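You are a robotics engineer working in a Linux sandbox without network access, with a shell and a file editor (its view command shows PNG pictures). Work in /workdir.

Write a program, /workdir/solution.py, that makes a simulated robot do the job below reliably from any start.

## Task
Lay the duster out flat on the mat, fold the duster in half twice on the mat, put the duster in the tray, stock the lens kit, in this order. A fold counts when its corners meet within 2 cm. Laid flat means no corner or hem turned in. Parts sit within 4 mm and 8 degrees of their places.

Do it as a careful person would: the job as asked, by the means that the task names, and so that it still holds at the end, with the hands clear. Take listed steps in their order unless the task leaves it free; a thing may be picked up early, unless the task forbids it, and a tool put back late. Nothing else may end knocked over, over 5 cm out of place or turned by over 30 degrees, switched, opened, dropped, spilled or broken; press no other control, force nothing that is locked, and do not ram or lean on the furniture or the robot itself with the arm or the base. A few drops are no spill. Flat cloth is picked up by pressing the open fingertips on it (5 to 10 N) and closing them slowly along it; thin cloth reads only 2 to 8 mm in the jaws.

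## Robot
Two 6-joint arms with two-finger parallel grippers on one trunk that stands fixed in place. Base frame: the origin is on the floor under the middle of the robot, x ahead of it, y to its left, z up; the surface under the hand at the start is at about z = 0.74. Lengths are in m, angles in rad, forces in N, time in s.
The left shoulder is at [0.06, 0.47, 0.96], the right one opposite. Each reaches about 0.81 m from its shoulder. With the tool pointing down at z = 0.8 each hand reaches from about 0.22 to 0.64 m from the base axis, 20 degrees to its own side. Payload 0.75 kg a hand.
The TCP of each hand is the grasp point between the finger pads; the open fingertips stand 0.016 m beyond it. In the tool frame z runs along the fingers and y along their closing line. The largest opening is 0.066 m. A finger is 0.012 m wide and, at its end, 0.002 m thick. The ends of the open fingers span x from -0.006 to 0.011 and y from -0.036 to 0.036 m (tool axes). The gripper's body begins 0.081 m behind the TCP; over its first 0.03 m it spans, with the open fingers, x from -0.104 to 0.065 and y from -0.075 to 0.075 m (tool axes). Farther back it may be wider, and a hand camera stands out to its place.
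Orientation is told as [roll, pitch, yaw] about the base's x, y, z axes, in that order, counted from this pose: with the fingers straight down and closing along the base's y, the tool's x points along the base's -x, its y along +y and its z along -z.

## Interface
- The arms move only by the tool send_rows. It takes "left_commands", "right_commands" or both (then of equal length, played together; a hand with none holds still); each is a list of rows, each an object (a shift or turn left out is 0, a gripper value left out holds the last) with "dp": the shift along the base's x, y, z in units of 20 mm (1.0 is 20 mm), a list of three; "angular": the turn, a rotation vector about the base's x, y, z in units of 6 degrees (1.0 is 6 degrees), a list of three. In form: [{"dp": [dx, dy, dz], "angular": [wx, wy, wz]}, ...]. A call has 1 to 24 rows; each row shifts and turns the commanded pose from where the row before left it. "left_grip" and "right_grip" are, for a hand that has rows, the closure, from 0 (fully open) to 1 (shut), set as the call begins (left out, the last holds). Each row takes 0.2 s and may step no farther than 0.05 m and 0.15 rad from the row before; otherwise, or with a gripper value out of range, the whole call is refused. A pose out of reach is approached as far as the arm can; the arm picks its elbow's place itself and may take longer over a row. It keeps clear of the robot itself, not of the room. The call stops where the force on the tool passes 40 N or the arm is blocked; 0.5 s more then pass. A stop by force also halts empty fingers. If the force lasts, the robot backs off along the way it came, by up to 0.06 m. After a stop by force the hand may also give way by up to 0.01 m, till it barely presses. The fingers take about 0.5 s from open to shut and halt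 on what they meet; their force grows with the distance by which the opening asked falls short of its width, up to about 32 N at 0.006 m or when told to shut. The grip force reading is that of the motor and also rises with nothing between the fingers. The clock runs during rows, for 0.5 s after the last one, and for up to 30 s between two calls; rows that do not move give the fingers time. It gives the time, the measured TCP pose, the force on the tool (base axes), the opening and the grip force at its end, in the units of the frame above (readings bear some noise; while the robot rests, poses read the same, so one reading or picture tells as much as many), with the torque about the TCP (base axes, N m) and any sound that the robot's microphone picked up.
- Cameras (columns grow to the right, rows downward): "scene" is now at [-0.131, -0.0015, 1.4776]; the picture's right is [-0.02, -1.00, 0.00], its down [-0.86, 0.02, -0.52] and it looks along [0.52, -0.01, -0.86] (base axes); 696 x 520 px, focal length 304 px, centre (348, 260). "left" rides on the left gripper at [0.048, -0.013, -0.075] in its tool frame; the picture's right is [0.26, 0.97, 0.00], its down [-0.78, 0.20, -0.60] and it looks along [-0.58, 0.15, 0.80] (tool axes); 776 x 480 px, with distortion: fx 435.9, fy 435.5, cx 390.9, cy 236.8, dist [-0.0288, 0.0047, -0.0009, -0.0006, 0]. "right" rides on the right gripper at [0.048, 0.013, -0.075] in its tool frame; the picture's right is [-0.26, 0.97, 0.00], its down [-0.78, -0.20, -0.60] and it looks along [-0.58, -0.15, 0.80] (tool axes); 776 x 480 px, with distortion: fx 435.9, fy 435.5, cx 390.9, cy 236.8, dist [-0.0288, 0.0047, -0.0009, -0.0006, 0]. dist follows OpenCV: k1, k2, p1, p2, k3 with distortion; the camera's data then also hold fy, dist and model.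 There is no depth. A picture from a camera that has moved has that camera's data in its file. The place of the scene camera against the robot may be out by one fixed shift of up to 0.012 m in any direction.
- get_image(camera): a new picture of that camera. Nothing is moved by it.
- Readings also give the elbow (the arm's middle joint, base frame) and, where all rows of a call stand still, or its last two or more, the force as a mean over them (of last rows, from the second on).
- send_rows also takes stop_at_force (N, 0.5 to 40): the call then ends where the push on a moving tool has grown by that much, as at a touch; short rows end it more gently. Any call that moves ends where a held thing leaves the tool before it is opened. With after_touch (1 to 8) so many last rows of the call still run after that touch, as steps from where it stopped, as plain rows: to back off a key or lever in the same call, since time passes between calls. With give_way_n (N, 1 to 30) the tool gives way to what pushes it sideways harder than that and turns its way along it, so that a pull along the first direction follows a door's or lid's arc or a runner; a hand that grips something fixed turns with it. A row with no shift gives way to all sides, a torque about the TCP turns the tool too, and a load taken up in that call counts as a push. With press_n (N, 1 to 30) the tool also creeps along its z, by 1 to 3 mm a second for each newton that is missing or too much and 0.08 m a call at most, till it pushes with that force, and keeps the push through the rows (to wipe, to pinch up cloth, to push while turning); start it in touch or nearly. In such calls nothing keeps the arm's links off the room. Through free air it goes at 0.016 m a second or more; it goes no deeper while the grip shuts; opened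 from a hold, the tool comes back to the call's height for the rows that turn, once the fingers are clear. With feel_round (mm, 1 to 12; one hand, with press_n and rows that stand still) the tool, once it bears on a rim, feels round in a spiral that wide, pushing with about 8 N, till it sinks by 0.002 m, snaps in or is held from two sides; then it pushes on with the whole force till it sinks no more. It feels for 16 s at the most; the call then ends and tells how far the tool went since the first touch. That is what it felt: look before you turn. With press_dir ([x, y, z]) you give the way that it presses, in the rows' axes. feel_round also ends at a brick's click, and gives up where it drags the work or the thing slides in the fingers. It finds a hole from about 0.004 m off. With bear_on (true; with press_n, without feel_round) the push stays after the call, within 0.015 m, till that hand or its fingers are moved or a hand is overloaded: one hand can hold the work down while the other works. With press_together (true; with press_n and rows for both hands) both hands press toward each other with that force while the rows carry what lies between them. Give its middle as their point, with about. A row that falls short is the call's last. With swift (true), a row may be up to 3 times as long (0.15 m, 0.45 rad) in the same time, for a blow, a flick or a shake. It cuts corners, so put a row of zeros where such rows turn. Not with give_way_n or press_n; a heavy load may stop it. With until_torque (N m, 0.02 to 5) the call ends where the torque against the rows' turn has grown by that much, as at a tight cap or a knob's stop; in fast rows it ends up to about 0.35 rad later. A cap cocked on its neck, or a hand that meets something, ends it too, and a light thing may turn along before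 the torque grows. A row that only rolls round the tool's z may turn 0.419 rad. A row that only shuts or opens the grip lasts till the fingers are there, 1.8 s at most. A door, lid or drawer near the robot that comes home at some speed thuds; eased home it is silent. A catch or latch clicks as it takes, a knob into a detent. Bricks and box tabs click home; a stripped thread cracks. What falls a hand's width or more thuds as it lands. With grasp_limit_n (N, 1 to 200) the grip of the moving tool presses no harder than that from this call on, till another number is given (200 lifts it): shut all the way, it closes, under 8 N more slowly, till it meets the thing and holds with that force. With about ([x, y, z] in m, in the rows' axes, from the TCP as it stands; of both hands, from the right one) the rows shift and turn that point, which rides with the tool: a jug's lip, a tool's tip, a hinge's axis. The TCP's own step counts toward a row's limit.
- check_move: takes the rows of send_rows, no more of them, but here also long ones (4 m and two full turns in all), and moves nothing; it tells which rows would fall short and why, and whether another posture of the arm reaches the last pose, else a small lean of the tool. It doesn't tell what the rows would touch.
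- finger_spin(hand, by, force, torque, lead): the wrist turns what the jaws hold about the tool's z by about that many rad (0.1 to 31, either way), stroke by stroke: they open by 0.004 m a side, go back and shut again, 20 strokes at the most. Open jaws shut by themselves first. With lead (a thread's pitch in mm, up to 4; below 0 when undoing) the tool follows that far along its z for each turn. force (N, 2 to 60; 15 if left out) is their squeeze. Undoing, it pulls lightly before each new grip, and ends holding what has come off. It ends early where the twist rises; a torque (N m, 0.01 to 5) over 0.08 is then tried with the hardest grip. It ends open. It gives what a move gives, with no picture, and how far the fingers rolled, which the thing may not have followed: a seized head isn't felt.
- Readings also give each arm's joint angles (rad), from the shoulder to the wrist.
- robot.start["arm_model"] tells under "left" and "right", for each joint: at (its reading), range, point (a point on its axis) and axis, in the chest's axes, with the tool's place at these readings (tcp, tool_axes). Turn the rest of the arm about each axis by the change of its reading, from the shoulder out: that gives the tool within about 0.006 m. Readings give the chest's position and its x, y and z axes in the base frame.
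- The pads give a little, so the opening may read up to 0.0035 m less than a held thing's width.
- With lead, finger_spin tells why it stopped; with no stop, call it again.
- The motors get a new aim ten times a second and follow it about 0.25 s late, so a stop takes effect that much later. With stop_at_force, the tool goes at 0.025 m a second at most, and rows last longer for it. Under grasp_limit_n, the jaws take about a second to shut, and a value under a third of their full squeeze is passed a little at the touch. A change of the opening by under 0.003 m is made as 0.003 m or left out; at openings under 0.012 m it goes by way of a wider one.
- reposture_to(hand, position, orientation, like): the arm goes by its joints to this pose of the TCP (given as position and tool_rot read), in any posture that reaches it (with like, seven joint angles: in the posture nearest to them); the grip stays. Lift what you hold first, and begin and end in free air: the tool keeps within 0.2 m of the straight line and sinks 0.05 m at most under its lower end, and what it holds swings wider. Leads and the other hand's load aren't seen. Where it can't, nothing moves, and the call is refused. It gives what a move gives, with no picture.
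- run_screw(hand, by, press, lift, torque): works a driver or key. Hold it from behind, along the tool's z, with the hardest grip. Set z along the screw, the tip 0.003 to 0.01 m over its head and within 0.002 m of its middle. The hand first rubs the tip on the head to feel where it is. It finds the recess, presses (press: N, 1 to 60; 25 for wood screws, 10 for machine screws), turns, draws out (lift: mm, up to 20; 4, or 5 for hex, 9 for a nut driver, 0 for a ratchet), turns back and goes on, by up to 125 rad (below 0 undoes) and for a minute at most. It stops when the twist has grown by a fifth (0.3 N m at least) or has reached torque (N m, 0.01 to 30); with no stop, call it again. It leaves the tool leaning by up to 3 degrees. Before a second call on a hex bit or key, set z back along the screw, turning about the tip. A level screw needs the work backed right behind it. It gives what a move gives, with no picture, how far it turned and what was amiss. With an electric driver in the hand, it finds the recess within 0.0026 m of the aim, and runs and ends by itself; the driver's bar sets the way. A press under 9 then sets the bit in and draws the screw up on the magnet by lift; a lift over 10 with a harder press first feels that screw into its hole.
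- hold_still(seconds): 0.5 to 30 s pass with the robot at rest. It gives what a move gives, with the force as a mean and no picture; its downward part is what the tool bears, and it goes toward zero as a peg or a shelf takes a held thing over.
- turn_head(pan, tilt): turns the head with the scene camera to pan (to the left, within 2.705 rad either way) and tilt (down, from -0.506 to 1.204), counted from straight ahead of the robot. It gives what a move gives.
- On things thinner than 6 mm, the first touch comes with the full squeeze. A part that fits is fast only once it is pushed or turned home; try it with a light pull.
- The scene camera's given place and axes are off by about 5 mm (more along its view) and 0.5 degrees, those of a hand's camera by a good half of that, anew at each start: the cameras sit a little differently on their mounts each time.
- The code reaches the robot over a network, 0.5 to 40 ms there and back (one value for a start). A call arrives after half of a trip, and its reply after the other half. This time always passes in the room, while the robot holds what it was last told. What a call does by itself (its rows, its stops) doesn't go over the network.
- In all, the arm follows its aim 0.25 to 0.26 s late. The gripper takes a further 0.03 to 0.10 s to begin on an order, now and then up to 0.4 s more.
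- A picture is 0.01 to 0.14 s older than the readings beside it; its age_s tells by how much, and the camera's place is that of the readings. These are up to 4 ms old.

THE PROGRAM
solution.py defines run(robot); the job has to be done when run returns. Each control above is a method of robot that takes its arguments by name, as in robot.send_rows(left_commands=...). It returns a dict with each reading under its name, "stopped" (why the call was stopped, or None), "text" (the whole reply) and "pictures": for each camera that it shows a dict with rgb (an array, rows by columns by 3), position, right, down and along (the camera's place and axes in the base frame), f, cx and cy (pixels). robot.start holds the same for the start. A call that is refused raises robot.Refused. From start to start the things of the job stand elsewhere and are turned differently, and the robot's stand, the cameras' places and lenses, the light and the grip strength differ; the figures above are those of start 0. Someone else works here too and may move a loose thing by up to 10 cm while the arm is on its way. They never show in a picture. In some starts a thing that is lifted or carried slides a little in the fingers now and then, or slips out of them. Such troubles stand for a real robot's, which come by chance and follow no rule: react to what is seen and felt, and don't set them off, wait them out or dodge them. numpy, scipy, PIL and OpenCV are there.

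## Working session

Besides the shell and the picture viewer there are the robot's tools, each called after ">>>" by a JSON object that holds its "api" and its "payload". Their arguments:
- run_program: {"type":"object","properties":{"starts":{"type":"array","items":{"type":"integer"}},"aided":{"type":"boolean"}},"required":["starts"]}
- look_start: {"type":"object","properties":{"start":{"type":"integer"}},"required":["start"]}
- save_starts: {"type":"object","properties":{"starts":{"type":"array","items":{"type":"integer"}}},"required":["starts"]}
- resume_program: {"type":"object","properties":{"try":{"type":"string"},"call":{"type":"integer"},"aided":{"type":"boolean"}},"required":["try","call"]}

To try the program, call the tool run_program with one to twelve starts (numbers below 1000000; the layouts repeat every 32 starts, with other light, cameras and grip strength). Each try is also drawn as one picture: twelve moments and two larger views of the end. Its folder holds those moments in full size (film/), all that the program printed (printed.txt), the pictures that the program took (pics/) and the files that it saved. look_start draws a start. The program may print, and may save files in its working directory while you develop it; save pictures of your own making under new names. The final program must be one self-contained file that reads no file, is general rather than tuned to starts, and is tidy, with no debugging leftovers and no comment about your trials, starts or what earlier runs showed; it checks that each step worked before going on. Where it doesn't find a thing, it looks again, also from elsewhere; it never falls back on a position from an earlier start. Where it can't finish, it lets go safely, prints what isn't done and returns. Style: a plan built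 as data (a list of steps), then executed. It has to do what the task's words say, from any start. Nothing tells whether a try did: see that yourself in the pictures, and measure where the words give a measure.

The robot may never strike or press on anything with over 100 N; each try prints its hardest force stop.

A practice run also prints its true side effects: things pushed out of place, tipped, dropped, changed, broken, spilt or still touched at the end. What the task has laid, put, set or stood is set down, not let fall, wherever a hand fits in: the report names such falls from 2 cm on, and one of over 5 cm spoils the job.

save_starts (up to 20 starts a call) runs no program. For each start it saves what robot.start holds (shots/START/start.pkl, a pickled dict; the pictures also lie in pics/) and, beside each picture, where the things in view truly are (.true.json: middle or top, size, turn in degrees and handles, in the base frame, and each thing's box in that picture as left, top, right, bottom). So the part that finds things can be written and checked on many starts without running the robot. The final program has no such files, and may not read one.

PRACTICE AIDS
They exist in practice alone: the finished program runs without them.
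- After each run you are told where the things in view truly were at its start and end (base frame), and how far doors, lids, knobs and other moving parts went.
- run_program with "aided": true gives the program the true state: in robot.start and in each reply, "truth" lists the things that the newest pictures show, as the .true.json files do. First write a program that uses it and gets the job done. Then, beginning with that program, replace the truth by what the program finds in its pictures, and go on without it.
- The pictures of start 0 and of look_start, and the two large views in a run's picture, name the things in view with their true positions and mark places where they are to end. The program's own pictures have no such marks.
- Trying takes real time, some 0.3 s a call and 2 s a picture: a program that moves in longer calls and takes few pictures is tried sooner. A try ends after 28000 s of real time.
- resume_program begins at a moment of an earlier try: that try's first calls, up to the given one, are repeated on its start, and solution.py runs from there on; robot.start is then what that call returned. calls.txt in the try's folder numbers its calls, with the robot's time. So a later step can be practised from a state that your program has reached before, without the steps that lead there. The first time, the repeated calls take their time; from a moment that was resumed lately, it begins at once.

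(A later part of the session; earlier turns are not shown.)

```bash
cd /workdir && cat src/25_fitting.py src/30_arms.py
```

```text
# ---------------------------------------------------------------- fitting shapes to pictures

def log_colours(view, blur=0.8):
    return np.log(cv2.GaussianBlur(view.rgb.astype(np.float32), (0, 0), blur) + 12)


def read_at(picture, view, points):
    """The picture's values where it shows these points; not a number outside it."""
    pixels = np.clip(view.project(points), -1e4, 1e4).astype(np.float32).reshape(len(points), -1, 2)
    values = cv2.remap(picture, pixels[..., 0], pixels[..., 1], cv2.INTER_LINEAR, borderValue=[np.nan] * 4)
    return values.reshape(points.shape[:-1] + picture.shape[2:])


def grid_round(centre, half, step):
    lines = [middle + np.arange(-reach, reach + pace / 2, pace) for middle, reach, pace in zip(centre, half, step)]
    return np.stack(np.meshgrid(*lines), -1).reshape(-1, len(centre))


def fit(score, guess, spread, blurs):
    """The values near a guess that score best, and their score.

    Ever closer swarms of values are tried; score also takes the width of the edges that it is to look for.
    """
    random = np.random.default_rng(0)
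    middle, scatter = np.zeros(len(guess)), np.eye(len(guess))
    for blur in np.geomspace(*blurs, 14):
        tries = random.multivariate_normal(middle, scatter, 300)
        scores = score(guess + tries * spread, blur) - 0.004 * np.sum(tries ** 2, axis=1)
        best = tries[np.argsort(-scores)[:40]]
        scatter = 0.3 * scatter + 0.7 * (best - middle).T @ (best - middle) / len(best)
        middle = best.mean(0)
    found = guess + middle * spread
    return found, score(found[None], blurs[1])[0]


FINGER_EDGES = [((0.0146, 0.045, -0.0135), (0.0075, 0.0353, 0.0165), (1, 0, 0.6)),
                ((0.0075, 0.0333, 0.0165), (-0.0023, 0.0333, 0.0165), (0, -1, 0)),
                ((-0.0023, 0.0333, 0.0165), (-0.0076, 0.0333, -0.0135), (0, -1, 0))]


def camera_offset(views):
    """How far a hand's camera sits from its given place, by the open fingers in views in the tool's frame."""
    light = np.max([log_colours(view).mean(2) for view in views], axis=0)
    points = np.vstack([np.linspace(start, end, 13)[1:-1] for start, end, _ in FINGER_EDGES])
    outward = np.repeat([way for _, _, way in FINGER_EDGES], 11, axis=0)
    points, outward = (np.vstack([one, one * [1, -1, 1]]) for one in (points, outward))

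    def score(offsets, blur):
        outside, inside = (read_at(light, views[0], points - offsets[:, None] + way * blur * outward) for way in (1, -1))
        return np.nan_to_num((outside - inside) / (np.abs(outside - inside) + 0.3)).mean(1)

    return fit(score, np.zeros(3), np.full(3, 0.004), (0.003, 0.0003))[0]


# ---------------------------------------------------------------- the robot

class Rig:
    """Moves the arms and takes pictures, correcting both by what calibrate found."""

    def __init__(self, robot):
        self.robot, self.state = robot, robot.start
        self.errors = {camera: np.zeros(9) for camera in ("scene", *HANDS)}

    def reading(self, hand):
        axes = Rotation.from_euler("xyz", self.state[hand + "_tool_rot"]).as_matrix() @ FINGERS_DOWN
        return np.array(self.state[hand + "_position"]), axes

    def corrected(self, hand, p, axes, sign=1):
        twist = sign * posture(hand, p, axes)[1] @ self.errors[hand][:6]
        return p + twist[3:], turn(twist[:3]) @ axes

    def tool(self, hand):
        return self.corrected(hand, *self.reading(hand))

    def tips(self, hand):
        p, axes = self.tool(hand)
        return p + FINGERTIP * axes[:, 2]

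    def pose(self, hand):
        p, axes = self.tool(hand)
        lean = np.degrees(np.arccos(np.clip(-axes[2, 2], -1, 1))) * towards(heading(axes[:, 2]))
        yaw, ahead = heading((leaning(*lean).T @ axes)[:, 1]) - 90, bearing(hand, p)
        return np.r_[p, ahead + wrap(yaw - ahead), lean]

    def width(self, hand):
        return self.state[hand + "_width"]

    def force(self, hand):
        return np.array(self.state[hand + "_contact_force"])

    def shot(self, camera):
        """An uncorrected view, and a function that corrects it for given errors."""
        view = View.of(self.robot.get_image(camera=camera)["pictures"][camera])
        if camera == "scene":
            return view, lambda errors: view.moved(errors[:6], view.position)
        p, axes = self.reading(camera)
        twists = posture(camera, p, axes)[1]
        return view, lambda errors: view.moved(
            twists @ errors[:6] + np.r_[0, 0, 0, axes @ errors[6:]], p)

    def look(self, camera):
        return self.shot(camera)[1](self.errors[camera])

    def send(self, rows, grip=None, **options):
        """Play rows of (shift, turn) for each hand; grip gives openings. True if all were played."""
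        for hand, opening in (grip or {}).items():
            options[hand + "_grip"] = 1 - opening / FULL_OPENING
        for first in range(0, max(map(len, rows.values())), 24):
            commands = {hand + "_commands": [{"dp": list(shift / 0.02), "angular": list(np.degrees(spin) / 6)}
                                             for shift, spin in steps[first:first + 24]]
                        for hand, steps in rows.items()}
            self.state = self.robot.send_rows(**commands, **options)
            show(self, rows)  #D
            if self.state["stopped"] or "short by" in self.state["text"]:
                return False
        return True

    def shift(self, shifts, step=0.02, rows=1, **options):
        rows = max(rows, *(int(np.ceil(norm(shift) / step)) for shift in shifts.values()))
        return self.send({hand: [(np.asarray(shift, float) / rows, np.zeros(3))] * rows
                          for hand, shift in shifts.items()}, **options)

    def stay(self, hands, rows=1, **options):
        return self.shift({hand: np.zeros(3) for hand in hands}, rows=rows, **options)

    def rows_through(self, paths):
        rows = {}
        for hand, poses in paths.items():
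            stations = [self.reading(hand)] + [self.corrected(hand, pose[:3], tool_axes(*pose[3:]), -1) for pose in poses]
            rows[hand] = [(b[0] - a[0], turn_between(a[1], b[1])) for a, b in zip(stations, stations[1:])]
        split = {hand: [] for hand in rows}
        for together in zip(*rows.values()):
            parts = 1 + int(max(max(norm(shift) / 0.049, norm(spin) / 0.145) for shift, spin in together))
            for hand, (shift, spin) in zip(rows, together):
                split[hand] += [(shift / parts, spin / parts)] * parts
        return split

    def move(self, paths, step=0.04, **options):
        """Take each hand through its poses (one, or as many as the other's), leaning it where reach needs that."""
        paths = {hand: np.vstack([self.pose(hand), path]) for hand, path in paths.items()}
        for hand, path in paths.items():
            ahead = bearing(hand, path.T)
            path[:, 3] = ahead + wrap(path[:, 3] - ahead)
        dense = {hand: [] for hand in paths}
        for leg in range(1, max(map(len, paths.values()))):
            count = 1 + int(max(max(norm(change[:3]) / step, norm(change[3:]) / 6)
                                for change in (path[leg] - path[leg - 1] for path in paths.values())))
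            for hand, path in paths.items():
                dense[hand] += [within_reach(hand, pose) for pose in np.linspace(*path[leg - 1:leg + 1], count + 1)[1:]]
        for _ in range(5):
            if self.send(self.rows_through(dense), **options):
                return True
            done = np.argmin(sum(norm((np.array(poses) - self.pose(hand)) * POSE_SCALE, axis=1)
                                 for hand, poses in dense.items()))
            dense = {hand: poses[done + 2:] for hand, poses in dense.items()}
            if self.state["stopped"] or not any(dense.values()):
                break
        return False

    def settle(self, poses, within=0.0015, **options):
        """Repeat a short move till the soft joints have really got there, or what lies below holds the hand up."""
        poses = {hand: np.array(pose) for hand, pose in poses.items()}
        for attempt in range(4):
            for hand, pose in poses.items():
                if attempt and self.force(hand)[2] > 12:
                    pose[2] = max(pose[2], self.pose(hand)[2])
            misses = [self.pose(hand) - pose for hand, pose in poses.items()]
            if all(norm(miss[:3]) < within and norm(miss[3:]) < 500 * within for miss in misses):
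                break
            self.move(poses, step=0.02, **options)

    def miss(self, hand, pose):
        """The turn and the shift that would take a hand to a pose."""
        p, axes = self.tool(hand)
        return np.r_[turn_between(axes, tool_axes(*pose[3:])), pose[:3] - p]

    def swoop(self, fixes, drop, deeper=0.0, **options):
        """Back off with every joint and come straight down again, moved by a fix, so that the joints stick as before."""
        rows = {}
        for hand, fix in fixes.items():
            twists = posture(hand, *self.reading(hand))[1]
            rates = np.linalg.solve(twists, np.r_[0, 0, 0, UP])
            way = np.where(np.abs(rates) > 0.5, np.sign(rates), [-1, 1, 1, 1, 1, 1])
            up = np.r_[0, 0, 0, UP] * drop
            aside = twists @ (way * np.radians([1.2, 0.8, 0.8, 3, 3, 3]))
            aside[5] = 0.006
            steps = [up, aside] + [(fix - aside) / 2] * 2 + [-up / 3] * round(3 + 3 * deeper / drop)
            rows[hand] = [(step[3:], step[:3]) for step in steps]
        return self.send(rows, **options)

    def rise(self, hands, z):
        self.shift({hand: UP * max(0.0, z - self.pose(hand)[2]) for hand in hands}, step=0.03)

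    def park(self, hands=HANDS):
        self.move({hand: [np.r_[self.pose(hand)[:2], max(self.pose(hand)[2], 0.93), self.pose(hand)[3:]],
                          PARKED[hand]] for hand in hands})

    def calibrate(self, shots, mat):
        """Refine the errors of joints and cameras, and the mat's place, by views of the mat's border."""
        joints = np.r_[np.radians([0.5, 0.5, 0.5, 2, 2, 3]), [0.0005] * 3]
        spread = np.r_[np.radians([0.5] * 3), [0.01] * 6, joints, joints]
        cameras = ("scene", *HANDS)
        known = np.array([self.errors[camera] for camera in cameras])
        seen = [(cameras.index(camera), correct, mat_border(view.rgb)) for camera, view, correct in shots]

        def misfit(x):
            errors = known + (x[2:] * spread).reshape(3, 9)
            return np.concatenate([off_border(correct(errors[i]), pixels, mat + x[:2] / 100) * 0.2
                                   for i, correct, pixels in seen if len(pixels) > 20] + [x[2:] * 0.5])

        x = least_squares(misfit, np.zeros(29), loss="soft_l1", f_scale=0.5).x
        self.errors = dict(zip(cameras, known + (x[2:] * spread).reshape(3, 9)))
        log("calibrated", mat + x[:2] / 100, [(c, np.degrees(e[:6]).round(2).tolist(), (e[6:] * 1000).round(1).tolist()) if c != "scene" else (np.degrees(e[:3]).round(2).tolist(), (e[3:6] * 1000).round(1).tolist()) for c, e in self.errors.items()], "rms px", np.sqrt(np.mean(misfit(x)[:-27] ** 2)) * 5, [len(s[2]) for s in seen])  #D
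        return mat + x[:2] / 100


SURVEY = [
    {"left": (-0.08, 0.17, 0.97, -55, 0, 0), "right": (-0.17, -0.24, 0.97, 50, 6, 8)},
    {"left": (0.02, 0.20, 0.88, -115, 0, 0), "right": (-0.13, -0.20, 0.88, 5, 20, 2)},
    {"left": (0.0, 0.07, 0.88, 15, 10, 3), "right": (-0.15, -0.22, 0.88, 95, 0, 15)},
]


def survey(rig):
    """Find the mat, and calibrate the arms and cameras on it. Returns its centre."""
    rig.move({hand: PARKED[hand] for hand in HANDS}, grip=dict.fromkeys(HANDS, FULL_OPENING))
    for pan, tilt in [(0.22, 0.9), (0.0, 1.0), (0.45, 0.9)]:
        rig.state = rig.robot.turn_head(pan=pan, tilt=tilt)
        shots = [("scene", *rig.shot("scene"))]
        table = shots[0][1].from_above([0.5, 0.2], 0.45, 0.002)
        places = table.places(pixels_of(mat_mask(table.rgb)))
        if len(places) and np.all(np.abs(np.ptp(places, axis=0) - 2 * MAT_HALF) < 0.06):
            break
    else:
        raise Failed("the mat was not found")
    mat = (places.min(0) + places.max(0)) / 2
    fingers = {hand: [] for hand in HANDS}
    for poses in SURVEY:
        rig.move({hand: np.add(pose, [*mat, 0, 0, 0, 0]) for hand, pose in poses.items()})
        rig.stay(HANDS)
        for hand in HANDS:
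            shots.append((hand, *rig.shot(hand)))
            fingers[hand].append(shots[-1][1].in_frame(*rig.reading(hand)))
    for hand in HANDS:
        rig.errors[hand][6:] = camera_offset(fingers[hand])
    log("OFFSETS", [rig.errors[hand][6:] * 1000 for hand in HANDS])  #D
    return rig.calibrate(shots, mat)
```

```bash
cd /workdir && cat src/40_pinch.py src/60_fold.py
```

```text
# ---------------------------------------------------------------- taking hold of cloth

PRESS = {"press_n": 7, "press_dir": [0, 0, -1]}


def wrist_for(hand, point, pleat, leeway):
    """(cost, yaw, tilt) of the best way to pinch up a pleat of that heading at a point, or None."""
    ahead = bearing(hand, point)
    margin = 0.015 * towards(ahead)
    options = []
    for off in range(-leeway, leeway + 1, 10):
        for yaw in (ahead + wrap(pleat + off - ahead), ahead + wrap(pleat + off + 180 - ahead)):
            if abs(yaw - ahead) > 115:
                continue
            for tilt in range(0, 43, 3):
                if all(reachable(hand, tips_at(point + margin * side, z, yaw, tilt))
                       for side, z in [(1, TABLE), (-1, TABLE), (0, TABLE + 0.06)]):
                    options.append((abs(off) + 0.3 * tilt + 0.1 * abs(yaw - ahead), yaw, tilt))
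                    break
    return min(options, default=None)


def roll_of(rig, hand):
    return np.degrees(np.arcsin(rig.tool(hand)[1][2, 1]))


def rock(rig, rolls, rows):
    """Press the fingertips down while rolling them. Returns each hand's roll and height."""
    still = np.zeros(3)
    rig.send({hand: [(still, at(towards(rig.pose(hand)[3]), 0) * np.radians(roll - roll_of(rig, hand)) / 2)] * 2
              + [(still, still)] * rows for hand, roll in rolls.items()}, **PRESS)
    return {hand: (roll_of(rig, hand), rig.tips(hand)[2]) for hand in rolls}


def press_level(rig, hands):
    """Press both fingertips of each hand on the table: it sits lowest where they are level."""
    one = rock(rig, dict.fromkeys(hands, -4), 7)
    other = rock(rig, dict.fromkeys(hands, 4), 2)
    level = {hand: np.clip((one[hand][0] + other[hand][0]) / 2 + np.degrees(
        (one[hand][1] - other[hand][1]) / (rig.width(hand) + 0.002)), -3, 3) for hand in hands}
    got = rock(rig, level, 1)
    if any(abs(got[hand][0] - level[hand]) > 0.5 for hand in hands):
        got = rock(rig, level, 1)
    log("level", level, got)  #D


@dataclass
class Hold:
    """Where to pinch: at a tip of the cloth, in a pleat of that heading.

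    With an offset the outer fingertip stands that far from the tip; without, the jaws close across the tip.
    """
    tip: Tip
    pleat: float
    offset: np.ndarray = None

    @classmethod
    def across(cls, tip):
        return cls(tip, heading(tip.outward))

    def wrist(self, hand):
        if self.offset is None:
            return wrist_for(hand, self.tip.point - 0.02 * self.tip.outward, self.pleat, 50)
        return wrist_for(hand, self.tip.point + self.offset - 0.01 * self.tip.outward, self.pleat, 20)


def viewpoint(point, z, yaw, tilt, aside=0.0):
    """A pose from which the hand's camera sees a point between the open fingers."""
    pose = tips_at(point, z, yaw, tilt)
    pose[:3] = at(point, z) - tool_axes(*pose[3:]) @ [-0.028, aside, 0.095]
    return pose


def height_of(views, point):
    """The height of the cloth's border, which the first view shows over a point of the table."""
    masks = [duster_mask(view.rgb) for view in views]
    pixel = views[0].project(at(point, TABLE))
    steps = np.linspace(-0.012, 0.012, 25)
    square = np.array([(x, y, 0) for x in steps for y in steps])

    def mismatch(z):
        points = views[0].on_plane(pixel, z) + square
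        one, other = (sample(mask, view.project(points)) for mask, view in zip(masks, views))
        return np.mean(one != other) + 0.3 * (z - TABLE)

    return min(TABLE + np.arange(0, 0.05, 0.002), key=mismatch)


def pinch_spot(views, hold, yaw, opening):
    """Where to close the jaws, from two close views of the tip; None if it is not there."""
    def cloth_at(z, around, radius):
        chart = views[0].from_above(around, 0.08, 0.0005, z)
        mask = opened(duster_mask(chart.rgb), 5)
        places = chart.places(pixels_of(mask))
        return chart, mask, places[norm(places - around, axis=1) < radius]

    _, _, cloth = cloth_at(TABLE, hold.tip.point, 0.035)
    if len(cloth) < 50:
        save("p", views[0].rgb, text="none")  #D
        return None
    seen = cloth[np.argmax(cloth @ hold.tip.outward)]
    z = height_of(views, seen)
    end = views[0].on_plane(views[0].project(at(seen, TABLE)), z)[:2]
    chart, mask, cloth = cloth_at(z, end, 0.025)
    across, steps = towards(yaw + 90), np.arange(-0.05, 0.0501, 0.001)
    if hold.offset is not None:
        spot = end + hold.offset - across * np.sign(across @ hold.tip.outward) * opening / 2
    else:
        inward = unit(cloth.mean(0) - end)
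        for depth in np.arange(0.014, 0.029, 0.002):
            covered = steps[sample(mask, chart.pixels(end + depth * inward + steps[:, None] * across))]
            if len(covered) > 1000 * opening + 3:
                break
        if len(covered) == 0:
            return None
        slack = max(0, (np.ptp(covered) - opening) / 2 - 0.003)
        middle = (covered[0] + covered[-1]) / 2
        spot = end + depth * inward + across * (middle - np.clip(middle, -slack, slack))
    save("p", chart.rgb, chart.pixels(np.array([hold.tip.point, end, spot + across * opening / 2, spot - across * opening / 2])), f"z{(z - TABLE) * 1000:.0f} {off_corner(at(end, z))}")  #D
    return spot


def holding(rig, hand):
    return 0.0005 < rig.width(hand) < 0.025 and rig.state[hand + "_grip_force"] > 1.5


def touch_down(rig, spots, wrists, opening, within, aim=None):
    """Press the level fingertips on the spots, after rehearsing the way in the air; land again where they miss.

    After each landing, aim may tell a better spot for the hand.
    """
    hover = 0.016
    poses = {hand: tips_at(spot, TABLE + hover, *wrists[hand]) for hand, spot in spots.items()}
    rig.move({hand: [pose + np.r_[height * UP, 0, 0, 0] for height in (0.03, 0.004)] for hand, pose in poses.items()},
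             step=0.03, grip=dict.fromkeys(spots, opening))
    for _ in range(2):
        rig.swoop({hand: rig.miss(hand, pose) for hand, pose in poses.items()}, 0.015)
    fixes, drop, deeper = {hand: rig.miss(hand, pose) * 0.7 for hand, pose in poses.items()}, 0.015, hover
    for attempt in range(6):
        rig.swoop(fixes, drop, deeper)
        rig.stay(fixes, rows=4, **PRESS)
        if aim:
            poses = {hand: tips_at(aim(hand), TABLE + hover, *wrists[hand]) for hand in fixes}
        misses = {hand: rig.miss(hand, poses[hand]) * [1, 1, 1, 1, 1, 0] for hand in fixes}
        log("TOUCH", *[(h, (m[3:5] * 1000).round(1).tolist(), np.degrees(m[:3]).round(1).tolist(), rig.force(h)) for h, m in misses.items()])  #D
        fixes = {hand: miss for hand, miss in misses.items()
                 if max(norm(miss[3:]), 0.002 * abs(roll_of(rig, hand))) > within * (1 + 0.15 * attempt)}
        drop, deeper = 0.021, 0.0
        if not fixes:
            break


def shut_on(rig, hands):
    for hand in hands: hp(rig, hand)  #D
    for _ in range(3):
        if rig.stay(hands, grip=dict.fromkeys(hands, 0), grasp_limit_n=30, **PRESS) and all(
                rig.width(hand) < 0.006 for hand in hands):
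            break
    for hand in hands: hp(rig, hand); log("SHUT", hand, rig.tips(hand), own())  #D


def close_on(rig, spots, wrists, opening, lift=0.055):
    """Press the fingertips on the spots, close them along the cloth and lift. Returns the hands that missed."""
    poses = {hand: tips_at(spot, TABLE + 0.009, *wrists[hand]) for hand, spot in spots.items()}
    rig.move({hand: [pose + np.r_[height * UP, 0, 0, 0] for height in (0.04, 0.012)] for hand, pose in poses.items()},
             step=0.02, grip=dict.fromkeys(spots, opening))
    rig.settle(poses, 0.002)
    press_level(rig, spots)
    for hand in spots: hp(rig, hand)  #D
    for _ in range(3):
        if rig.stay(spots, grip=dict.fromkeys(spots, 0), grasp_limit_n=30, **PRESS) and all(
                rig.width(hand) < 0.006 for hand in spots):
            break
    rig.shift({hand: lift * UP for hand in spots})
    for hand in spots: hp(rig, hand); log("PINCH", hand, opening, wrists[hand], rig.width(hand), off_corner(rig.tips(hand)))  #D
    return [hand for hand in spots if not holding(rig, hand)]


def pinch(rig, holds, opening=0.048):
    """Pinch up the cloth at each given hand's hold. True if every hand has it."""
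    wrists = {hand: hold.wrist(hand)[1:] for hand, hold in holds.items()}
    waiting = list(holds)
    rig.rise(waiting, 0.86)
    for attempt in range(3):
        views = {hand: [] for hand in waiting}
        for aside in (0.03, 0.0):
            poses = {hand: viewpoint(holds[hand].tip.point, TABLE, *wrists[hand], aside * SIDE_OF[hand])
                     for hand in waiting}
            if aside and not attempt:
                poses = {hand: [np.r_[pose[:2], 0.88, pose[3:]], pose] for hand, pose in poses.items()}
            rig.move(poses, grip=dict.fromkeys(waiting, FULL_OPENING))
            for hand in waiting:
                views[hand].insert(0, rig.look(hand))
        spots = {hand: pinch_spot(views[hand], holds[hand], wrists[hand][0], opening) for hand in waiting}
        if any(spot is None for spot in spots.values()):
            return False
        waiting = close_on(rig, spots, wrists, opening)
        if not waiting:
            return True
        opening = min(FULL_OPENING, opening + 0.008)
    return False


def let_go(rig, hands, opening=0.03):
    rig.stay(hands, grip=dict.fromkeys(hands, opening))
    rig.rise(hands, 0.86)


def span(rig):
    return norm(rig.tips("left") - rig.tips("right"))


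def stretch(rig, most):
    """Part the hands till the cloth is taut. Returns the width between them."""
    apart = unit(rig.tips("left") - rig.tips("right"))
    for _ in range(10):
        before = span(rig)
        way = apart * min(0.06, (most + 0.02 - before) / 2)
        rig.shift({"left": way, "right": -way}, step=0.004, stop_at_force=6)
        log("stretch", before, span(rig))  #D
        if span(rig) < before + 0.004 or span(rig) > most or not all(holding(rig, hand) for hand in HANDS):
            break
    return span(rig)


def stroke_wrist(hand, start, shift):
    farthest = max(start, start + shift, key=lambda p: norm(p - SHOULDER[hand][:2]))
    return wrist_for(hand, farthest, bearing(hand, farthest), 0)


def drag(rig, strokes):
    """Press the fingertips of each hand on the cloth at a start and pull it along the table by a shift."""
    wrists = {hand: stroke_wrist(hand, *stroke)[1:] for hand, stroke in strokes.items()}
    rig.rise(strokes, 0.82)
    rig.move({hand: [tips_at(start, z, *wrists[hand]) for z in (0.82, TABLE + 0.025)]
              for hand, (start, _) in strokes.items()}, grip=dict.fromkeys(strokes, 0))
    rig.settle({hand: tips_at(start, TABLE + 0.008, *wrists[hand]) for hand, (start, _) in strokes.items()}, 0.004)
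    rig.stay(strokes, rows=7, **PRESS)
    begun = {hand: rig.tips(hand)[:2] for hand in strokes}
    pieces = 1 + int(max(norm(shift) for _, shift in strokes.values()) / 0.025)
    for piece in range(1, pieces + 3):
        ways = {hand: begun[hand] + shift * min(1, piece / pieces) - rig.tips(hand)[:2]
                for hand, (_, shift) in strokes.items()}
        if piece > pieces and max(map(norm, ways.values())) < 0.004:
            break
        rig.shift({hand: at(way, 0) for hand, way in ways.items()}, step=0.008, **PRESS)
    rig.move({hand: rig.pose(hand) + np.r_[0.06 * UP, 0, 0, 0] for hand in strokes}, step=0.02)


# ---------------------------------------------------------------- folding

FOLD_OPENING = 0.056


def look_closely(rig, points, wrists):
    """A picture from each hand of its point on the table."""
    rig.rise(points, 0.83)
    rig.move({hand: viewpoint(point, TABLE + 0.02, *wrists[hand]) for hand, point in points.items()},
             grip=dict.fromkeys(points, FULL_OPENING))
    rig.stay(points)
    return {hand: rig.look(hand) for hand in points}


def corner_in(view, point, outward):
    """The cloth's outermost place near a point."""
    chart = view.from_above(point - 0.02 * unit(outward), 0.04, 0.0005, TABLE + 0.002)
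    places = chart.places(pixels_of(largest(opened(duster_mask(chart.rgb), 3))))
    if len(places) < 200:
        raise Failed("the duster is not where it was")
    corner = places[np.argsort(places @ outward)[-6:]].mean(0)
    save("p", chart.rgb, chart.pixels(np.array([point, corner])), f"{off_corner(corner)}"); log("CORNER", point, corner, ((corner - own()[off_corner(corner)[0], :2]) * 1000).round(1))  #D
    return corner


def side_middles(rig, sheet, wrists):
    """The middles of the sheet's left and right side, each from its hand's close looks at the ends."""
    ends = {hand: [] for hand in HANDS}
    for picks in ({"left": 0, "right": 2}, {"left": 3, "right": 1}):
        views = look_closely(rig, {hand: sheet.corners[i] for hand, i in picks.items()}, wrists)
        for hand, i in picks.items():
            outward = sum(unit(sheet.corners[i] - sheet.corners[(i + step) % 4]) for step in (-1, 1))
            ends[hand].append(corner_in(views[hand], sheet.corners[i], outward))
    return {hand: np.mean(ends[hand], axis=0) for hand in HANDS}


def border_in(view, point, outward, z=TABLE + 0.001):
    """Where the cloth ends, on a line through a point near its border."""
    line = point + np.arange(-0.025, 0.02, 0.0003)[:, None] * outward
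    cloth = sample(duster_mask(view.rgb), view.project(np.c_[line, np.full(len(line), z)]))
    if not cloth.any() or cloth[-1]:
        raise Failed("the duster's edge is not where it was")
    return line[np.flatnonzero(cloth)[-1]]


def land_on_border(rig, hand, point, outward, wrist, depth):
    """Press the fingertips down that far inside the cloth's border, as it lies when they hold it flat."""
    def aim(_):
        p, axes = rig.tool(hand)
        view, z = rig.look(hand), (p + lowest_edge(axes))[2]
        borders = [border_in(view, point + side * axes[:2, 1], outward, z) for side in (-0.02, 0.02)]
        c = p + lowest_edge(axes); save("h", view.rgb[::-1, ::-1][130:480, 160:620], [np.array([775 - 160, 479 - 130]) - view.project(q) for q in [c + axes[:, 1] * rig.width(hand) / 2, c - axes[:, 1] * rig.width(hand) / 2] + [at(q, z) for q in borders]], f"{[round((q - c[:2]) @ outward * 1000, 1) for q in borders]}"); log("AIM", hand, z, [round((q - c[:2]) @ outward * 1000, 1) for q in borders])  #D
        return np.mean(borders, axis=0) - depth * outward

    touch_down(rig, {hand: point - depth * outward}, {hand: wrist}, FOLD_OPENING, 0.0015, aim)


def crest_poses(right, along, width, z, wrists, lean=(0, 0)):
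    """Poses with the fingertips on a level line that starts at the right hand; wrists are (turn, tilt) against it."""
    return {hand: leant(tips_at(right + width * towards(along) * (hand == "left"), z, along + wrists[hand][0],
                                wrists[hand][1], along), np.array(lean)) for hand in HANDS}


def trail_down(rig, along, end, way, run, wrists, over):
    """Lift the held crest till the cloth hangs free, turn it to the heading along, and trail it down.

    The right hand travels in the direction way for the length run, and ends over end.
    """
    right, line = rig.tips("right")[:2], (rig.tips("left") - rig.tips("right"))[:2]
    width, begun = norm(line) + 0.002, heading(line)
    stations = [crest_poses(right, begun, width, 0.92, wrists)]
    stations += [crest_poses(right + share * (end - run * way - right), begun + share * (along - begun), width, 0.92, wrists)
                 for share in np.linspace(0, 1, 7)[1:]]
    rig.move({hand: [station[hand] for station in stations] for hand in HANDS}, step=0.025)
    log("HUNG", own(), span(rig), width)  #D
    course = [(1, 0.145, 0), (0.75, 0.118, 0.25), (0.45, 0.075, 0.6), (0.2, 0.035, 0.9), (0, 0.012, 1)]
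    stations = [crest_poses(end - share * run * way, along, width, TABLE + height, wrists, -tilt * over * way)
                for share, height, tilt in course]
    rig.move({hand: [station[hand] for station in stations] for hand in HANDS}, step=0.015)
    rig.move(stations[-1])
    log("DOWN", own(), span(rig))  #D


def leave_crest(rig, way):
    rig.stay(HANDS, grip=dict.fromkeys(HANDS, 0.02))
    rig.shift({hand: at(0.02 * way, 0.012) for hand in HANDS}, step=0.01)
    rig.rise(HANDS, 0.86)


def fold_once(rig, mat):
    """Lift the duster by its middle and lay it down doubled, with the lower hem showing on the left."""
    sheet = sheet_seen(rig, mat, "before")
    along = heading(np.sum(sheet.corners * [[1], [-1], [-1], [1]], axis=0))
    tilt = wrist_for("right", sheet.corners[1:3].mean(0) + 0.012 * towards(along), along, 0)[2]
    wrists = {"left": (along, 10), "right": (along, max(tilt, 10))}
    middles = side_middles(rig, sheet, wrists)
    views = look_closely(rig, middles, wrists)
    spots = {hand: border_in(views[hand], middles[hand], SIDE_OF[hand] * towards(along))
             - 0.011 * SIDE_OF[hand] * towards(along) for hand in HANDS}
    touch_down(rig, spots, wrists, FOLD_OPENING, 0.003)
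    shut_on(rig, HANDS)
    near = mat[0] - MAT_HALF[0] + 0.03
    reached = SHOULDER["left"][1] - np.sqrt(0.69 ** 2 - (near + span(rig) - SHOULDER["left"][0]) ** 2)
    end = np.array([near, max(mat[1] - MAT_HALF[1] + 0.03, reached)])
    trail_down(rig, 0, end, towards(-90), min(0.2, 0.275 - end[1]), {"left": (0, 10), "right": (0, 10)}, 20)
    leave_crest(rig, towards(-90))


def fold_twice(rig, mat):
    """Lift the doubled duster by its middle, the left hand on the lower hem, and lay it down in four."""
    sheet = sheet_seen(rig, mat, "once")
    along = heading(np.sum(sheet.corners * [[1], [-1], [-1], [1]], axis=0))
    wrists = {"left": (along - 180, 30), "right": (along, 32)}
    middles = side_middles(rig, sheet, wrists)
    views = look_closely(rig, middles, wrists)
    spots = {hand: border_in(views[hand], middles[hand], SIDE_OF[hand] * towards(along)) for hand in HANDS}
    log("MARK", _calls[0], spots, along)  #D
    take_both_layers(rig, spots, wrists, towards(along))
    end = np.array([mat[0] - 0.13, rig.tips("right")[1]])
    trail_down(rig, 90, end, towards(180), 0.2, {"left": (-180, -35), "right": (0, 35)}, 8)


def slide(rig, hand, shift):
    """Slide the pressed fingertips along the table, and go on pressing."""
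    goal = rig.tips(hand)[:2] + shift
    for _ in range(4):
        way = goal - rig.tips(hand)[:2]
        if way @ unit(shift) < 0.002:
            break
        rig.shift({hand: at(way, 0)}, step=0.005, bear_on=True, **PRESS)
    log("SLID", (rig.tips(hand)[:2] - goal + shift) * 1000, own())  #D


def take_both_layers(rig, spots, wrists, across):
    rig.move({"left": tips_at(spots["left"] + 0.01 * across, TABLE + 0.05, *wrists["left"])})
    touch_down(rig, {"right": spots["right"] + INSIDE * across}, wrists, FULL_OPENING, 0.006)
    slide(rig, "right", -BARE * across)
    land_on_border(rig, "left", spots["left"], across, wrists["left"], DEPTHS[0])
    shut_on(rig, ["left"])
    if BACK: slide(rig, "right", BARE * across)
    rig.shift({"right": 0.035 * UP})
    hp(rig, "left", "free"); log("FREE", own())  #D
    land_on_border(rig, "right", spots["right"] - 0.004 * across, -across, wrists["right"], DEPTHS[1])
    shut_on(rig, ["right"])
```

```bash
cd /workdir && cat src/50_spread.py; for f in c t1 y0 z1 z6 z7 x6; do echo "=== $f"; cat dev/$f.py; done
```

```text
# ---------------------------------------------------------------- spreading the duster

def duster_outline(rig, mat, note=""):
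    """The duster's outline on the table, as the scene camera sees it."""
    view = rig.look("scene")
    chart = view.from_above(mat, 0.33, 0.0015, TABLE + 0.002)
    mask = largest(opened(duster_mask(chart.rgb), 3))
    if mask.sum() < 500:
        raise Failed("the duster is not in sight")
    outline = outline_of(chart, mask)
    vp(view, chart, f"{note} A={area_of(outline):.4f}", [tip.point for tip in tips_of(outline)])  #D
    return outline


def area_of(outline):
    return cv2.contourArea(outline.astype(np.float32))


def hanging_shape(rig, hands):
    """How far the duster hangs below the fingertips, and the area that it spans."""
    top = np.mean([rig.tips(hand) for hand in hands], axis=0)
    view = rig.look("scene")
    frame = [top + [0, y, z] for y, z in [(-0.25, 0.02), (0.25, 0.02), (0.25, -0.55), (-0.25, -0.55)]]
    below = cv2.fillConvexPoly(np.zeros(view.rgb.shape[:2]), view.project(frame).round().astype(np.int32), 1) > 0
    pixels = pixels_of(largest(opened(duster_mask(view.rgb), 2) & below))
    if len(pixels) < 50:
        return SIDE, 0.0
    rays = view.rays(pixels)
    points = view.position + rays * (top[0] - view.position[0]) / rays[:, :1]
    area = area_of(cv2.convexHull(points[:, 1:].astype(np.float32)))
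    save("s", view.rgb[0:360, 170:530], [view.project(c) - [170, 0] for c in own()], f"D={top[2] - points[:, 2].min():.3f} A={area:.3f} {[off_corner(rig.tips(h)) for h in hands]}")  #D
    return np.clip(top[2] - points[:, 2].min(), 0.15, 0.43), area


def hands_holding(rig):
    return [hand for hand in HANDS if holding(rig, hand)]


def take_an_end(rig, mat):
    """Pinch any end of the duster with the left hand."""
    rig.park()
    options = []
    for tip in tips_of(duster_outline(rig, mat, "start"), bluntest=160):
        wrist = Hold.across(tip).wrist("left")
        if wrist is not None and tip.point[1] > mat[1] - MAT_HALF[1] + 0.02:
            options.append((tip.angle + wrist[0], tip))
    if options:
        pinch(rig, {"left": Hold.across(min(options, key=lambda option: option[0])[1])})


def hand_over(rig, mat):
    """Trail the duster out with the left hand and take its trailing tip with the right.

    Returns the length of cloth between the hands.
    """
    landing = np.array([mat[0] - 0.15, min(mat[1] - 0.12, 0.13)])
    way = towards(45)
    rig.park(["right"])
    rig.move({"left": [tips_at(rig.tips("left"), max(0.95, rig.tips("left")[2]), rig.pose("left")[3]),
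                       tips_at(landing + [0, 0.03], 1.23, -45, 50)]})
    rig.stay(["left"], rows=4)
    length, _ = hanging_shape(rig, ["left"])
    pulled = length - 0.11
    rig.move({"left": [tips_at(landing - 0.07 * way, TABLE + length + 0.02, -45, 40),
                       tips_at(landing + 0.03 * way, TABLE + length - 0.07, -45, 30),
                       tips_at(landing + pulled * way, TABLE + 0.06, -30, 10)]}, step=0.03)
    for _ in range(4):
        if not holding(rig, "left"):
            return 0.0
        outline = duster_outline(rig, mat, "trailed")
        short = landing @ way - np.min(outline @ way)
        if short < 0.012:
            break
        pulled += min(short, 0.07)
        rig.move({"left": tips_at(landing + pulled * way, TABLE + 0.06, -30, 10)}, step=0.02)
    tips = [tip for tip in tips_of(outline, bluntest=150) if Hold.across(tip).wrist("right")]
    if tips:
        pinch(rig, {"right": Hold.across(min(tips, key=lambda tip: tip.point @ way))})
    return span(rig)


def abreast(rig, hands, y, width, x, z, tilt, lean=None):
    """Poses for the hands on a line across the table, the right one at y."""
    poses = {}
    for hand in hands:
        pose = rig.pose(hand)
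        p = (x, y + width if hand == "left" else y)
        yaw = 85 if hand == "right" or pose[3] > bearing(hand, pose) + 20 else -90
        poses[hand] = tips_at(p, z, yaw, tilt, bearing(hand, p) if lean is None else lean)
    return poses


def carry(rig, hands, y, width, stations, **options):
    poses = [abreast(rig, hands, y, width, *station) for station in stations]
    rig.move({hand: [pose[hand] for pose in poses] for hand in hands}, **options)


def hang(rig, mat, hands):
    """Hang the duster taut from the hands. Returns its width, depth and area."""
    width = min(span(rig), 0.40) - 0.01 if len(hands) == 2 else 0.0
    hung = abreast(rig, hands, min(mat[1] - 0.14, 0.06), width, mat[0] - 0.04, 1.15 if width else 1.2, 35)
    rig.move({hand: [rig.pose(hand) + np.r_[0.10 * UP, 0, 0, 0], hung[hand]] for hand in hands})
    if width:
        width = stretch(rig, 0.43) - 0.006
    else:
        rig.stay(hands, rows=4)
    return (width, *hanging_shape(rig, hands))


def farthest_x(y):
    """How far ahead the right hand gets at y when it is raised."""
    return SHOULDER["right"][0] + np.sqrt(0.755 ** 2 - (y - SHOULDER["right"][1]) ** 2)


def lay(rig, hands, y, width, depth, touch, ending):
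    """Let the hanging cloth touch down at x = touch and trail it towards the robot through the last stations."""
    touch = min(touch, farthest_x(y))
    log("LAY", width, depth, y, touch)  #D
    carry(rig, hands, y, width, [(touch, TABLE + depth + 0.04, 35), (touch - 0.06, TABLE + depth - 0.03, 35), *ending],
          step=0.025)


def next_corner(rig, outline):
    """The trailing tip that most likely ends the hem that starts in the right hand."""
    held = rig.tips("right")[:2]
    options = []
    for tip in tips_of(outline):
        hem = tip.point - held
        if hem[0] > 0.1 and norm(hem) > 0.2 and Hold.across(tip).wrist("left"):
            options.append((max(0, abs(norm(hem) - SIDE + 0.015) - 0.015) * 1000
                            + 0.5 * abs(tip.angle - 90) + 0.5 * heading(hem), tip))
    log("NEXT", [(cost, tip.point, norm(tip.point - held), tip.angle, off_corner(tip.point)) for cost, tip in options])  #D
    return min(options, key=lambda option: option[0])[1] if options else None


def take_next_corner(rig, mat, hands, width, depth):
    """Lay the hanging cloth down, and take its trailing corner with the left hand."""
    y = np.clip(max(mat[1] - 0.15, 0.03), mat[1] - 0.18, mat[1] + 0.25 - width)
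    near = mat[0] - MAT_HALF[0]
    rest = max(0.02, depth - 0.24)
    lay(rig, hands, y, width, depth, near + depth + 0.07, [(near + 0.03, TABLE + rest + 0.03, 25), (near, TABLE + rest, 25)])
    if "left" in hands:
        let_go(rig, ["left"])
    rig.park(["left"])
    if holding(rig, "right"):
        corner = next_corner(rig, duster_outline(rig, mat, "laid"))
        if corner is None:
            let_go(rig, ["right"])
        else:
            pinch(rig, {"left": Hold.across(corner)})


def lay_over_edge(rig, mat, width, depth):
    """Trail the hanging cloth out till its held hem is past the table's edge, where it unfurls when let go."""
    edge = mat[0] - MAT_HALF[0] - 0.025
    lay(rig, HANDS, mat[1] - 0.16, width, depth, edge + 0.40,
        [(edge + 0.03, TABLE + 0.08, 10), (edge - 0.04, TABLE + 0.06, 20, 180), (edge - 0.04, TABLE + 0.016, 30, 180)])
    rig.stay(HANDS, grip=dict.fromkeys(HANDS, 0.03))
    rig.shift({hand: np.array([0.04, 0, 0.08]) for hand in HANDS})


def open_out(rig, mat):
    """Pass the duster from corner to corner till it hangs open, and lay it with two free corners within reach."""
    rounds = 0
    for _ in range(14):
        hands = hands_holding(rig)
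        log("ROUND", rig.state["time"], hands, rounds)  #D
        if not hands:
            take_an_end(rig, mat)
        elif hands == ["left"]:
            rounds = 0
            if hand_over(rig, mat) < 0.25 and holding(rig, "right"):
                let_go(rig, ["left"])
                rig.park(["left"])
        else:
            width, depth, area = hang(rig, mat, hands)
            if hands_holding(rig) != hands:
                continue
            if area > 0.064 and len(hands) == 2:
                lay_over_edge(rig, mat, width, depth)
                return
            if len(hands) == 2 and (rounds >= 1 or width < 0.2):
                let_go(rig, ["right"])
                continue
            rounds += len(hands) == 2
            take_next_corner(rig, mat, hands, width, depth)
    raise Failed("the duster would not open")


def far_corners(outline):
    """The left and right end of the far hem, or None."""
    middle = outline.mean(0)
    options = []
    for left, right in permutations(tips_of(outline, bluntest=145), 2):
        hem = left.point - right.point
        ahead = towards(heading(hem) - 90)
        if 0.22 < norm(hem) < 0.34 and ahead[0] > 0.75 and (left.point - middle) @ ahead > 0.03:
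            options.append((abs(norm(hem) - SIDE) * 1000 + 0.5 * (abs(left.angle - 90) + abs(right.angle - 90))
                            + 500 * np.max((outline - left.point) @ ahead), left, right))
    return min(options, key=lambda option: option[0])[1:] if options else None


def turn_over(rig, mat):
    """Hang the duster by its far hem and trail it out till that hem drops over the table's edge."""
    rig.park()
    corners = far_corners(duster_outline(rig, mat, "open"))
    if corners is None:
        return False
    along = unit(corners[0].point - corners[1].point)
    ahead = towards(heading(along) - 90)
    holds = {hand: Hold(Tip(tip.point, unit(ahead + SIDE_OF[hand] * along), 90), heading(along),
                        -0.005 * ahead - 0.02 * SIDE_OF[hand] * along) for hand, tip in zip(HANDS, corners)}
    if not all(hold.wrist(hand) for hand, hold in holds.items()) or not pinch(rig, holds):
        return False
    width, depth, area = hang(rig, mat, HANDS)
    if area < 0.064 or len(hands_holding(rig)) < 2:
        return False
    lay_over_edge(rig, mat, width, depth)
    return True


def draw_onto_mat(rig, mat):
    """Pull the duster onto the mat by its far corners."""
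    for _ in range(10):
        rig.park()
        corners = far_corners(duster_outline(rig, mat, "draw"))
        if corners is None:
            return
        strokes = {}
        for hand, tip in zip(HANDS, corners):
            goal = mat + [SIDE - MAT_HALF[0] + 0.004, -0.034 + SIDE_OF[hand] * (SIDE / 2 - 0.003)]
            strokes[hand] = (tip.point - [0.009, 0.009 * SIDE_OF[hand]], goal - tip.point)
        if max(norm(shift) for _, shift in strokes.values()) < 0.01:
            return
        start, shift = strokes["right"]
        share = next((share for share in np.arange(1, 0.25, -0.05) if stroke_wrist("right", start, share * shift)), 0)
        log("DRAW", strokes, share)  #D
        if share * norm(shift) > 0.02:
            drag(rig, {hand: (start, share * shift) for hand, (start, shift) in strokes.items()})
        else:
            (_, ahead), (start, shift) = sorted(strokes.values(), key=lambda stroke: norm(stroke[1]))
            drag(rig, {"left": (start, shift * min(1, 1 - (norm(ahead) - 0.02) / norm(shift)))})


@dataclass
class Sheet:
    """The four-sided figure that an outline follows; corners run far left, far right, near right, near left."""
    corners: np.ndarray
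    gaps: np.ndarray
    waviness: float

    @classmethod
    def of(cls, outline):
        box = cv2.boxPoints(cv2.minAreaRect(outline.astype(np.float32))).astype(float)
        box = box[np.argsort(-wrap(heading((box - box.mean(0)).T) + 90))]
        corners = np.roll(box, -np.argmax(box @ [1, 1]), 0)
        for tolerance in (0.015, 0.005):
            lines = []
            for start, end in zip(corners, np.roll(corners, -1, 0)):
                along = unit(end - start)
                s, d = ((outline - start) @ np.c_[along, along[::-1] * [-1, 1]]).T
                near = (np.abs(d) < tolerance) & (s > 0.012) & (s < norm(end - start) - 0.012)
                slope, offset = np.polyfit(s[near], d[near], 1) if near.sum() > 15 else (0, 0)
                normal = along[::-1] * [-1, 1] - slope * along
                lines.append(np.r_[normal, normal @ start + offset])
            lines = np.array(lines)
            corners = np.array([np.linalg.solve(lines[[i - 1, i], :2], lines[[i - 1, i], 2]) for i in range(4)])
        return cls(corners, np.array([norm(outline - corner, axis=1).min() for corner in corners]),
                   np.abs(outline @ lines[:, :2].T - lines[:, 2]).min(1).max())

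    @property
    def sides(self):
        return norm(np.roll(self.corners, -1, 0) - self.corners, axis=1)


def sheet_seen(rig, mat, note=""):
    rig.park()
    sheet = Sheet.of(duster_outline(rig, mat, note))
    log("SHEET", note, sheet.corners, sheet.sides, sheet.gaps, sheet.waviness, [off_corner(c) for c in sheet.corners])  #D
    return sheet


def lies_flat(sheet):
    return np.all(np.abs(sheet.sides - SIDE) < 0.012) and sheet.gaps.max() < 0.012 and sheet.waviness < 0.01


def spread(rig, mat):
    open_out(rig, mat)
    for _ in range(3):
        if turn_over(rig, mat):
            draw_onto_mat(rig, mat)
            if lies_flat(sheet_seen(rig, mat, "flat?")):
                return
            raise Failed("not flat")  #D
        else:
            open_out(rig, mat)
    raise Failed("the duster would not lie flat")
=== c
CAL= {191.8: ([0.461, 0.189], {'scene': [0.00087, -0.00209, 0.00192, -0.0083, 0.0006, 0.005, 0.0, 0.0, 0.0], 'left': [0.02321, -0.00663, 0.00017, -0.04206, 0.02705, -0.03648, 0.0061, -0.0004, -0.0065], 'right': [0.00035, -0.01012, 0.01274, 0.00279, -0.00384, -0.00087, 0.0041, 0.0007, -0.001]}), 244.0: ([0.461, 0.189], {'scene': [0.00087, -0.00209, 0.00192, -0.0083, 0.0006, 0.005, 0.0, 0.0, 0.0], 'left': [0.02321, -0.00663, 0.00017, -0.04206, 0.02705, -0.03648, 0.0061, -0.0004, -0.0065], 'right': [0.00035, -0.01012, 0.01274, 0.00279, -0.00384, -0.00087, 0.0041, 0.0007, -0.001]})}
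def resumed(robot):
    rig=Rig(robot); mat,E=CAL[min(CAL,key=lambda t:abs(t-robot.start['time']))]; rig.errors={k:np.array(v) for k,v in E.items()}
    log('calibrated',np.array(mat),[(c, np.degrees(e[:6]).round(2).tolist(), (e[6:] * 1000).round(1).tolist()) if c != "scene" else (np.degrees(e[:3]).round(2).tolist(), (e[3:6] * 1000).round(1).tolist()) for c, e in rig.errors.items()],'rms')
    return rig,np.array(mat)
=== t1
def sv(rig,t=''): save('s',rig.look('scene').rgb[130:380,200:480],scale=2,text=t)
def trial(rig,name,spot,yaw,tilt,opening,mode,lift=0.03,h='left',lean=None,back=True):
    H=[h]; pose=tips_at(np.array(spot),TABLE+0.009,yaw,tilt,lean); P=PRESS
    rig.move({h:[pose+np.r_[z*UP,0,0,0] for z in (0.09,0.04,0.012)]},grip={h:opening}); rig.settle({h:pose},0.002); press_level(rig,H)
    hp(rig,h,name); log('TRIAL',name,'at',rig.tips(h),rig.force(h)); t=rig.state['time']
    if mode=='F': rig.stay(H,grip={h:0.012},**P); rig.shift({h:0.001*UP},rows=3,grip={h:0})
    if mode=='G': rig.stay(H,grip={h:0},grasp_limit_n=30,**P)
    if mode=='H': rig.shift({h:np.array([0.001,0,0])},rows=6,grip={h:0},**P)
    w=(rig.width(h),rig.state[h+'_grip_force'],rig.state['time']-t)
    rig.shift({h:lift*UP}); rig.stay(H); hp(rig,h,name); sv(rig,name); log('TRIAL',name,mode,w,rig.width(h),rig.state[h+'_grip_force'],own())
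    if back: rig.shift({h:(0.004-lift)*UP}); rig.stay(H,grip={h:0.04}); rig.rise(H,0.84)
=== y0
def spread_of():
    c=own(); return (np.linalg.norm(c[:,None,:2]-c[:,:2],axis=2).max()*1000).round(), ((c-[*c[0,:2],TABLE])*1000).round().astype(int).tolist()
def carry_in(rig,mat,w,course=[(0.03,0.79),(0.2,0.82),(0.5,0.82),(0.8,0.805),(0.95,0.78),(1,0.76)],lean=None):
    goal=mat+[-0.06,-0.325]; end=goal+[0,-0.079+0.015]; p=rig.tips('right')[:2]
    for share,z in course:
        rig.move({'right':tips_at(p+share*(end-p),z,0,w[1],lean)},step=0.015)
        if share in (0.2,0.8): sv(rig,str(share)); log('SPREAD',spread_of())
    rig.stay(RIGHT,grip={'right':0.015}); rig.rise(RIGHT,0.88); rig.park(); sv(rig); log('SPREAD',spread_of(),TRUTH['duster']['centre'],TRUTH['duster']['top_z'])
=== z1
MAXCALLS[0]=200
def run(robot):
    rig,mat=resumed(robot)
    sheet = sheet_seen(rig, mat, "once")
    along = heading(np.sum(sheet.corners * [[1], [-1], [-1], [1]], axis=0))
    wrists = {"left": (along - 180, 30), "right": (along, 32)}
    middles = side_middles(rig, sheet, wrists)
    views = look_closely(rig, middles, wrists)
    across=towards(along)
    spots = {hand: border_in(views[hand], middles[hand], SIDE_OF[hand] * across) for hand in HANDS}
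    log("MARK", _calls[0], spots, along)
    rig.move({'left':viewpoint(spots['left']+0.04*across,TABLE+0.03,along-180,40)})
    land_on_border(rig, "right", spots["right"] - 0.008 * across, -across, wrists["right"], 0.0045)
    shut_on(rig,['right']); log("MARK", _calls[0]); sv(rig); save('h',rig.look('left').rgb)
    p=rig.tips('right')[:2]
    for h,dy in [(0.04,0),(0.075,0),(0.10,0.0)]:
        rig.move({'right':tips_at(p+dy*across,TABLE+h,*wrists['right'])},step=0.01)
        log("MARK", _calls[0],h,own()); sv(rig,str(h)); save('h',rig.look('left').rgb,text=str(h))
=== z6
MAXCALLS[0]=200
def run(robot):
    rig,mat=resumed(robot); along=90.43; across=towards(along)
    wrists = {"left": (along - 180, 30), "right": (along, 32)}
    spots={'left': np.array([0.445, 0.170])}
    touch_down(rig, {"left": spots["left"] - INSIDE * across}, wrists, FULL_OPENING, 0.005); hp(rig,'left')
    slide(rig, "left", -BARE * across); hp(rig,'left')
    rig.shift({"left": at(0.01*across,0.03)}); log('FREE',own())
    land_on_border(rig, "left", spots["left"], across, wrists["left"], DEPTH)
    shut_on(rig,['left']); log("MARK", _calls[0]); sv(rig)
    assert rig.width('left')>0.0005
    W={"left": (-180, -35), "right": (0, 35)}
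    end = np.array([mat[0] - 0.13, rig.tips("right")[1]])
    trail_down(rig, 90, end, towards(180), 0.2, W, 8); hp(rig,'left')
    log('MARK',_calls[0]); leave_crest(rig,towards(180)); sheet_seen(rig,mat,'twice'); log('SPREAD',spread_of())
=== z7
MAXCALLS[0]=200
def run(robot):
    rig,mat=resumed(robot)
    sheet=sheet_seen(rig,mat,'twice'); fl,fr,nr,nl=sheet.corners
    along=heading(fl-fr); across=towards(along); ahead=towards(along-90)
    wrists = {"left": (along - 180, 35), "right": (along, 35)}
    pts={'left':nl-0.022*across,'right':nr+0.022*across}
    views=look_closely(rig,{h:pts[h] for h in HANDS},wrists)
    for h in HANDS: save('h',views[h].rgb)
    edge={h:border_in(views[h],pts[h]+0.005*ahead,-ahead,TABLE+0.004) for h in HANDS}; log('EDGE',pts,edge)
    O=0.044
    touch_down(rig,{h:edge[h]+(O/2-0.008)*ahead for h in HANDS},wrists,O,0.004)
    for h in HANDS: hp(rig,h)
    begun={h:rig.tips(h)[:2] for h in HANDS}
    for o in (0.036,0.028,0.02,0.013):
        rig.shift({h:at(begun[h]+(O-o)/2*ahead-rig.tips(h)[:2],0) for h in HANDS},rows=2,grip=dict.fromkeys(HANDS,o),**PRESS)
        log('STEP',o,[(rig.tips(h)[:2]-begun[h])*1000 for h in HANDS],spread_of())
        if o in (0.028,0.013):
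            for h in HANDS: hp(rig,h)
    rig.stay(HANDS,grip=dict.fromkeys(HANDS,0),grasp_limit_n=30); rig.stay(HANDS,rows=2)
    for h in HANDS: hp(rig,h)
    sv(rig); log('MARK',_calls[0],spread_of())
    goal=mat+[-0.06,-0.325]
    W={"left": (-180, -35), "right": (0, 35)}
    trail_down(rig, 90, goal+[-0.075,-0.055], towards(180), 0.18, W, 8); sv(rig)
    leave_crest(rig,towards(180)*0); rig.park(); sv(rig); log('SPREAD',spread_of())
=== x6
def run(robot):
    rig=Rig(robot); mat=survey(rig); spread(rig,mat); fold_once(rig,mat); fold_twice(rig,mat); put_in_tray(rig,mat)
```

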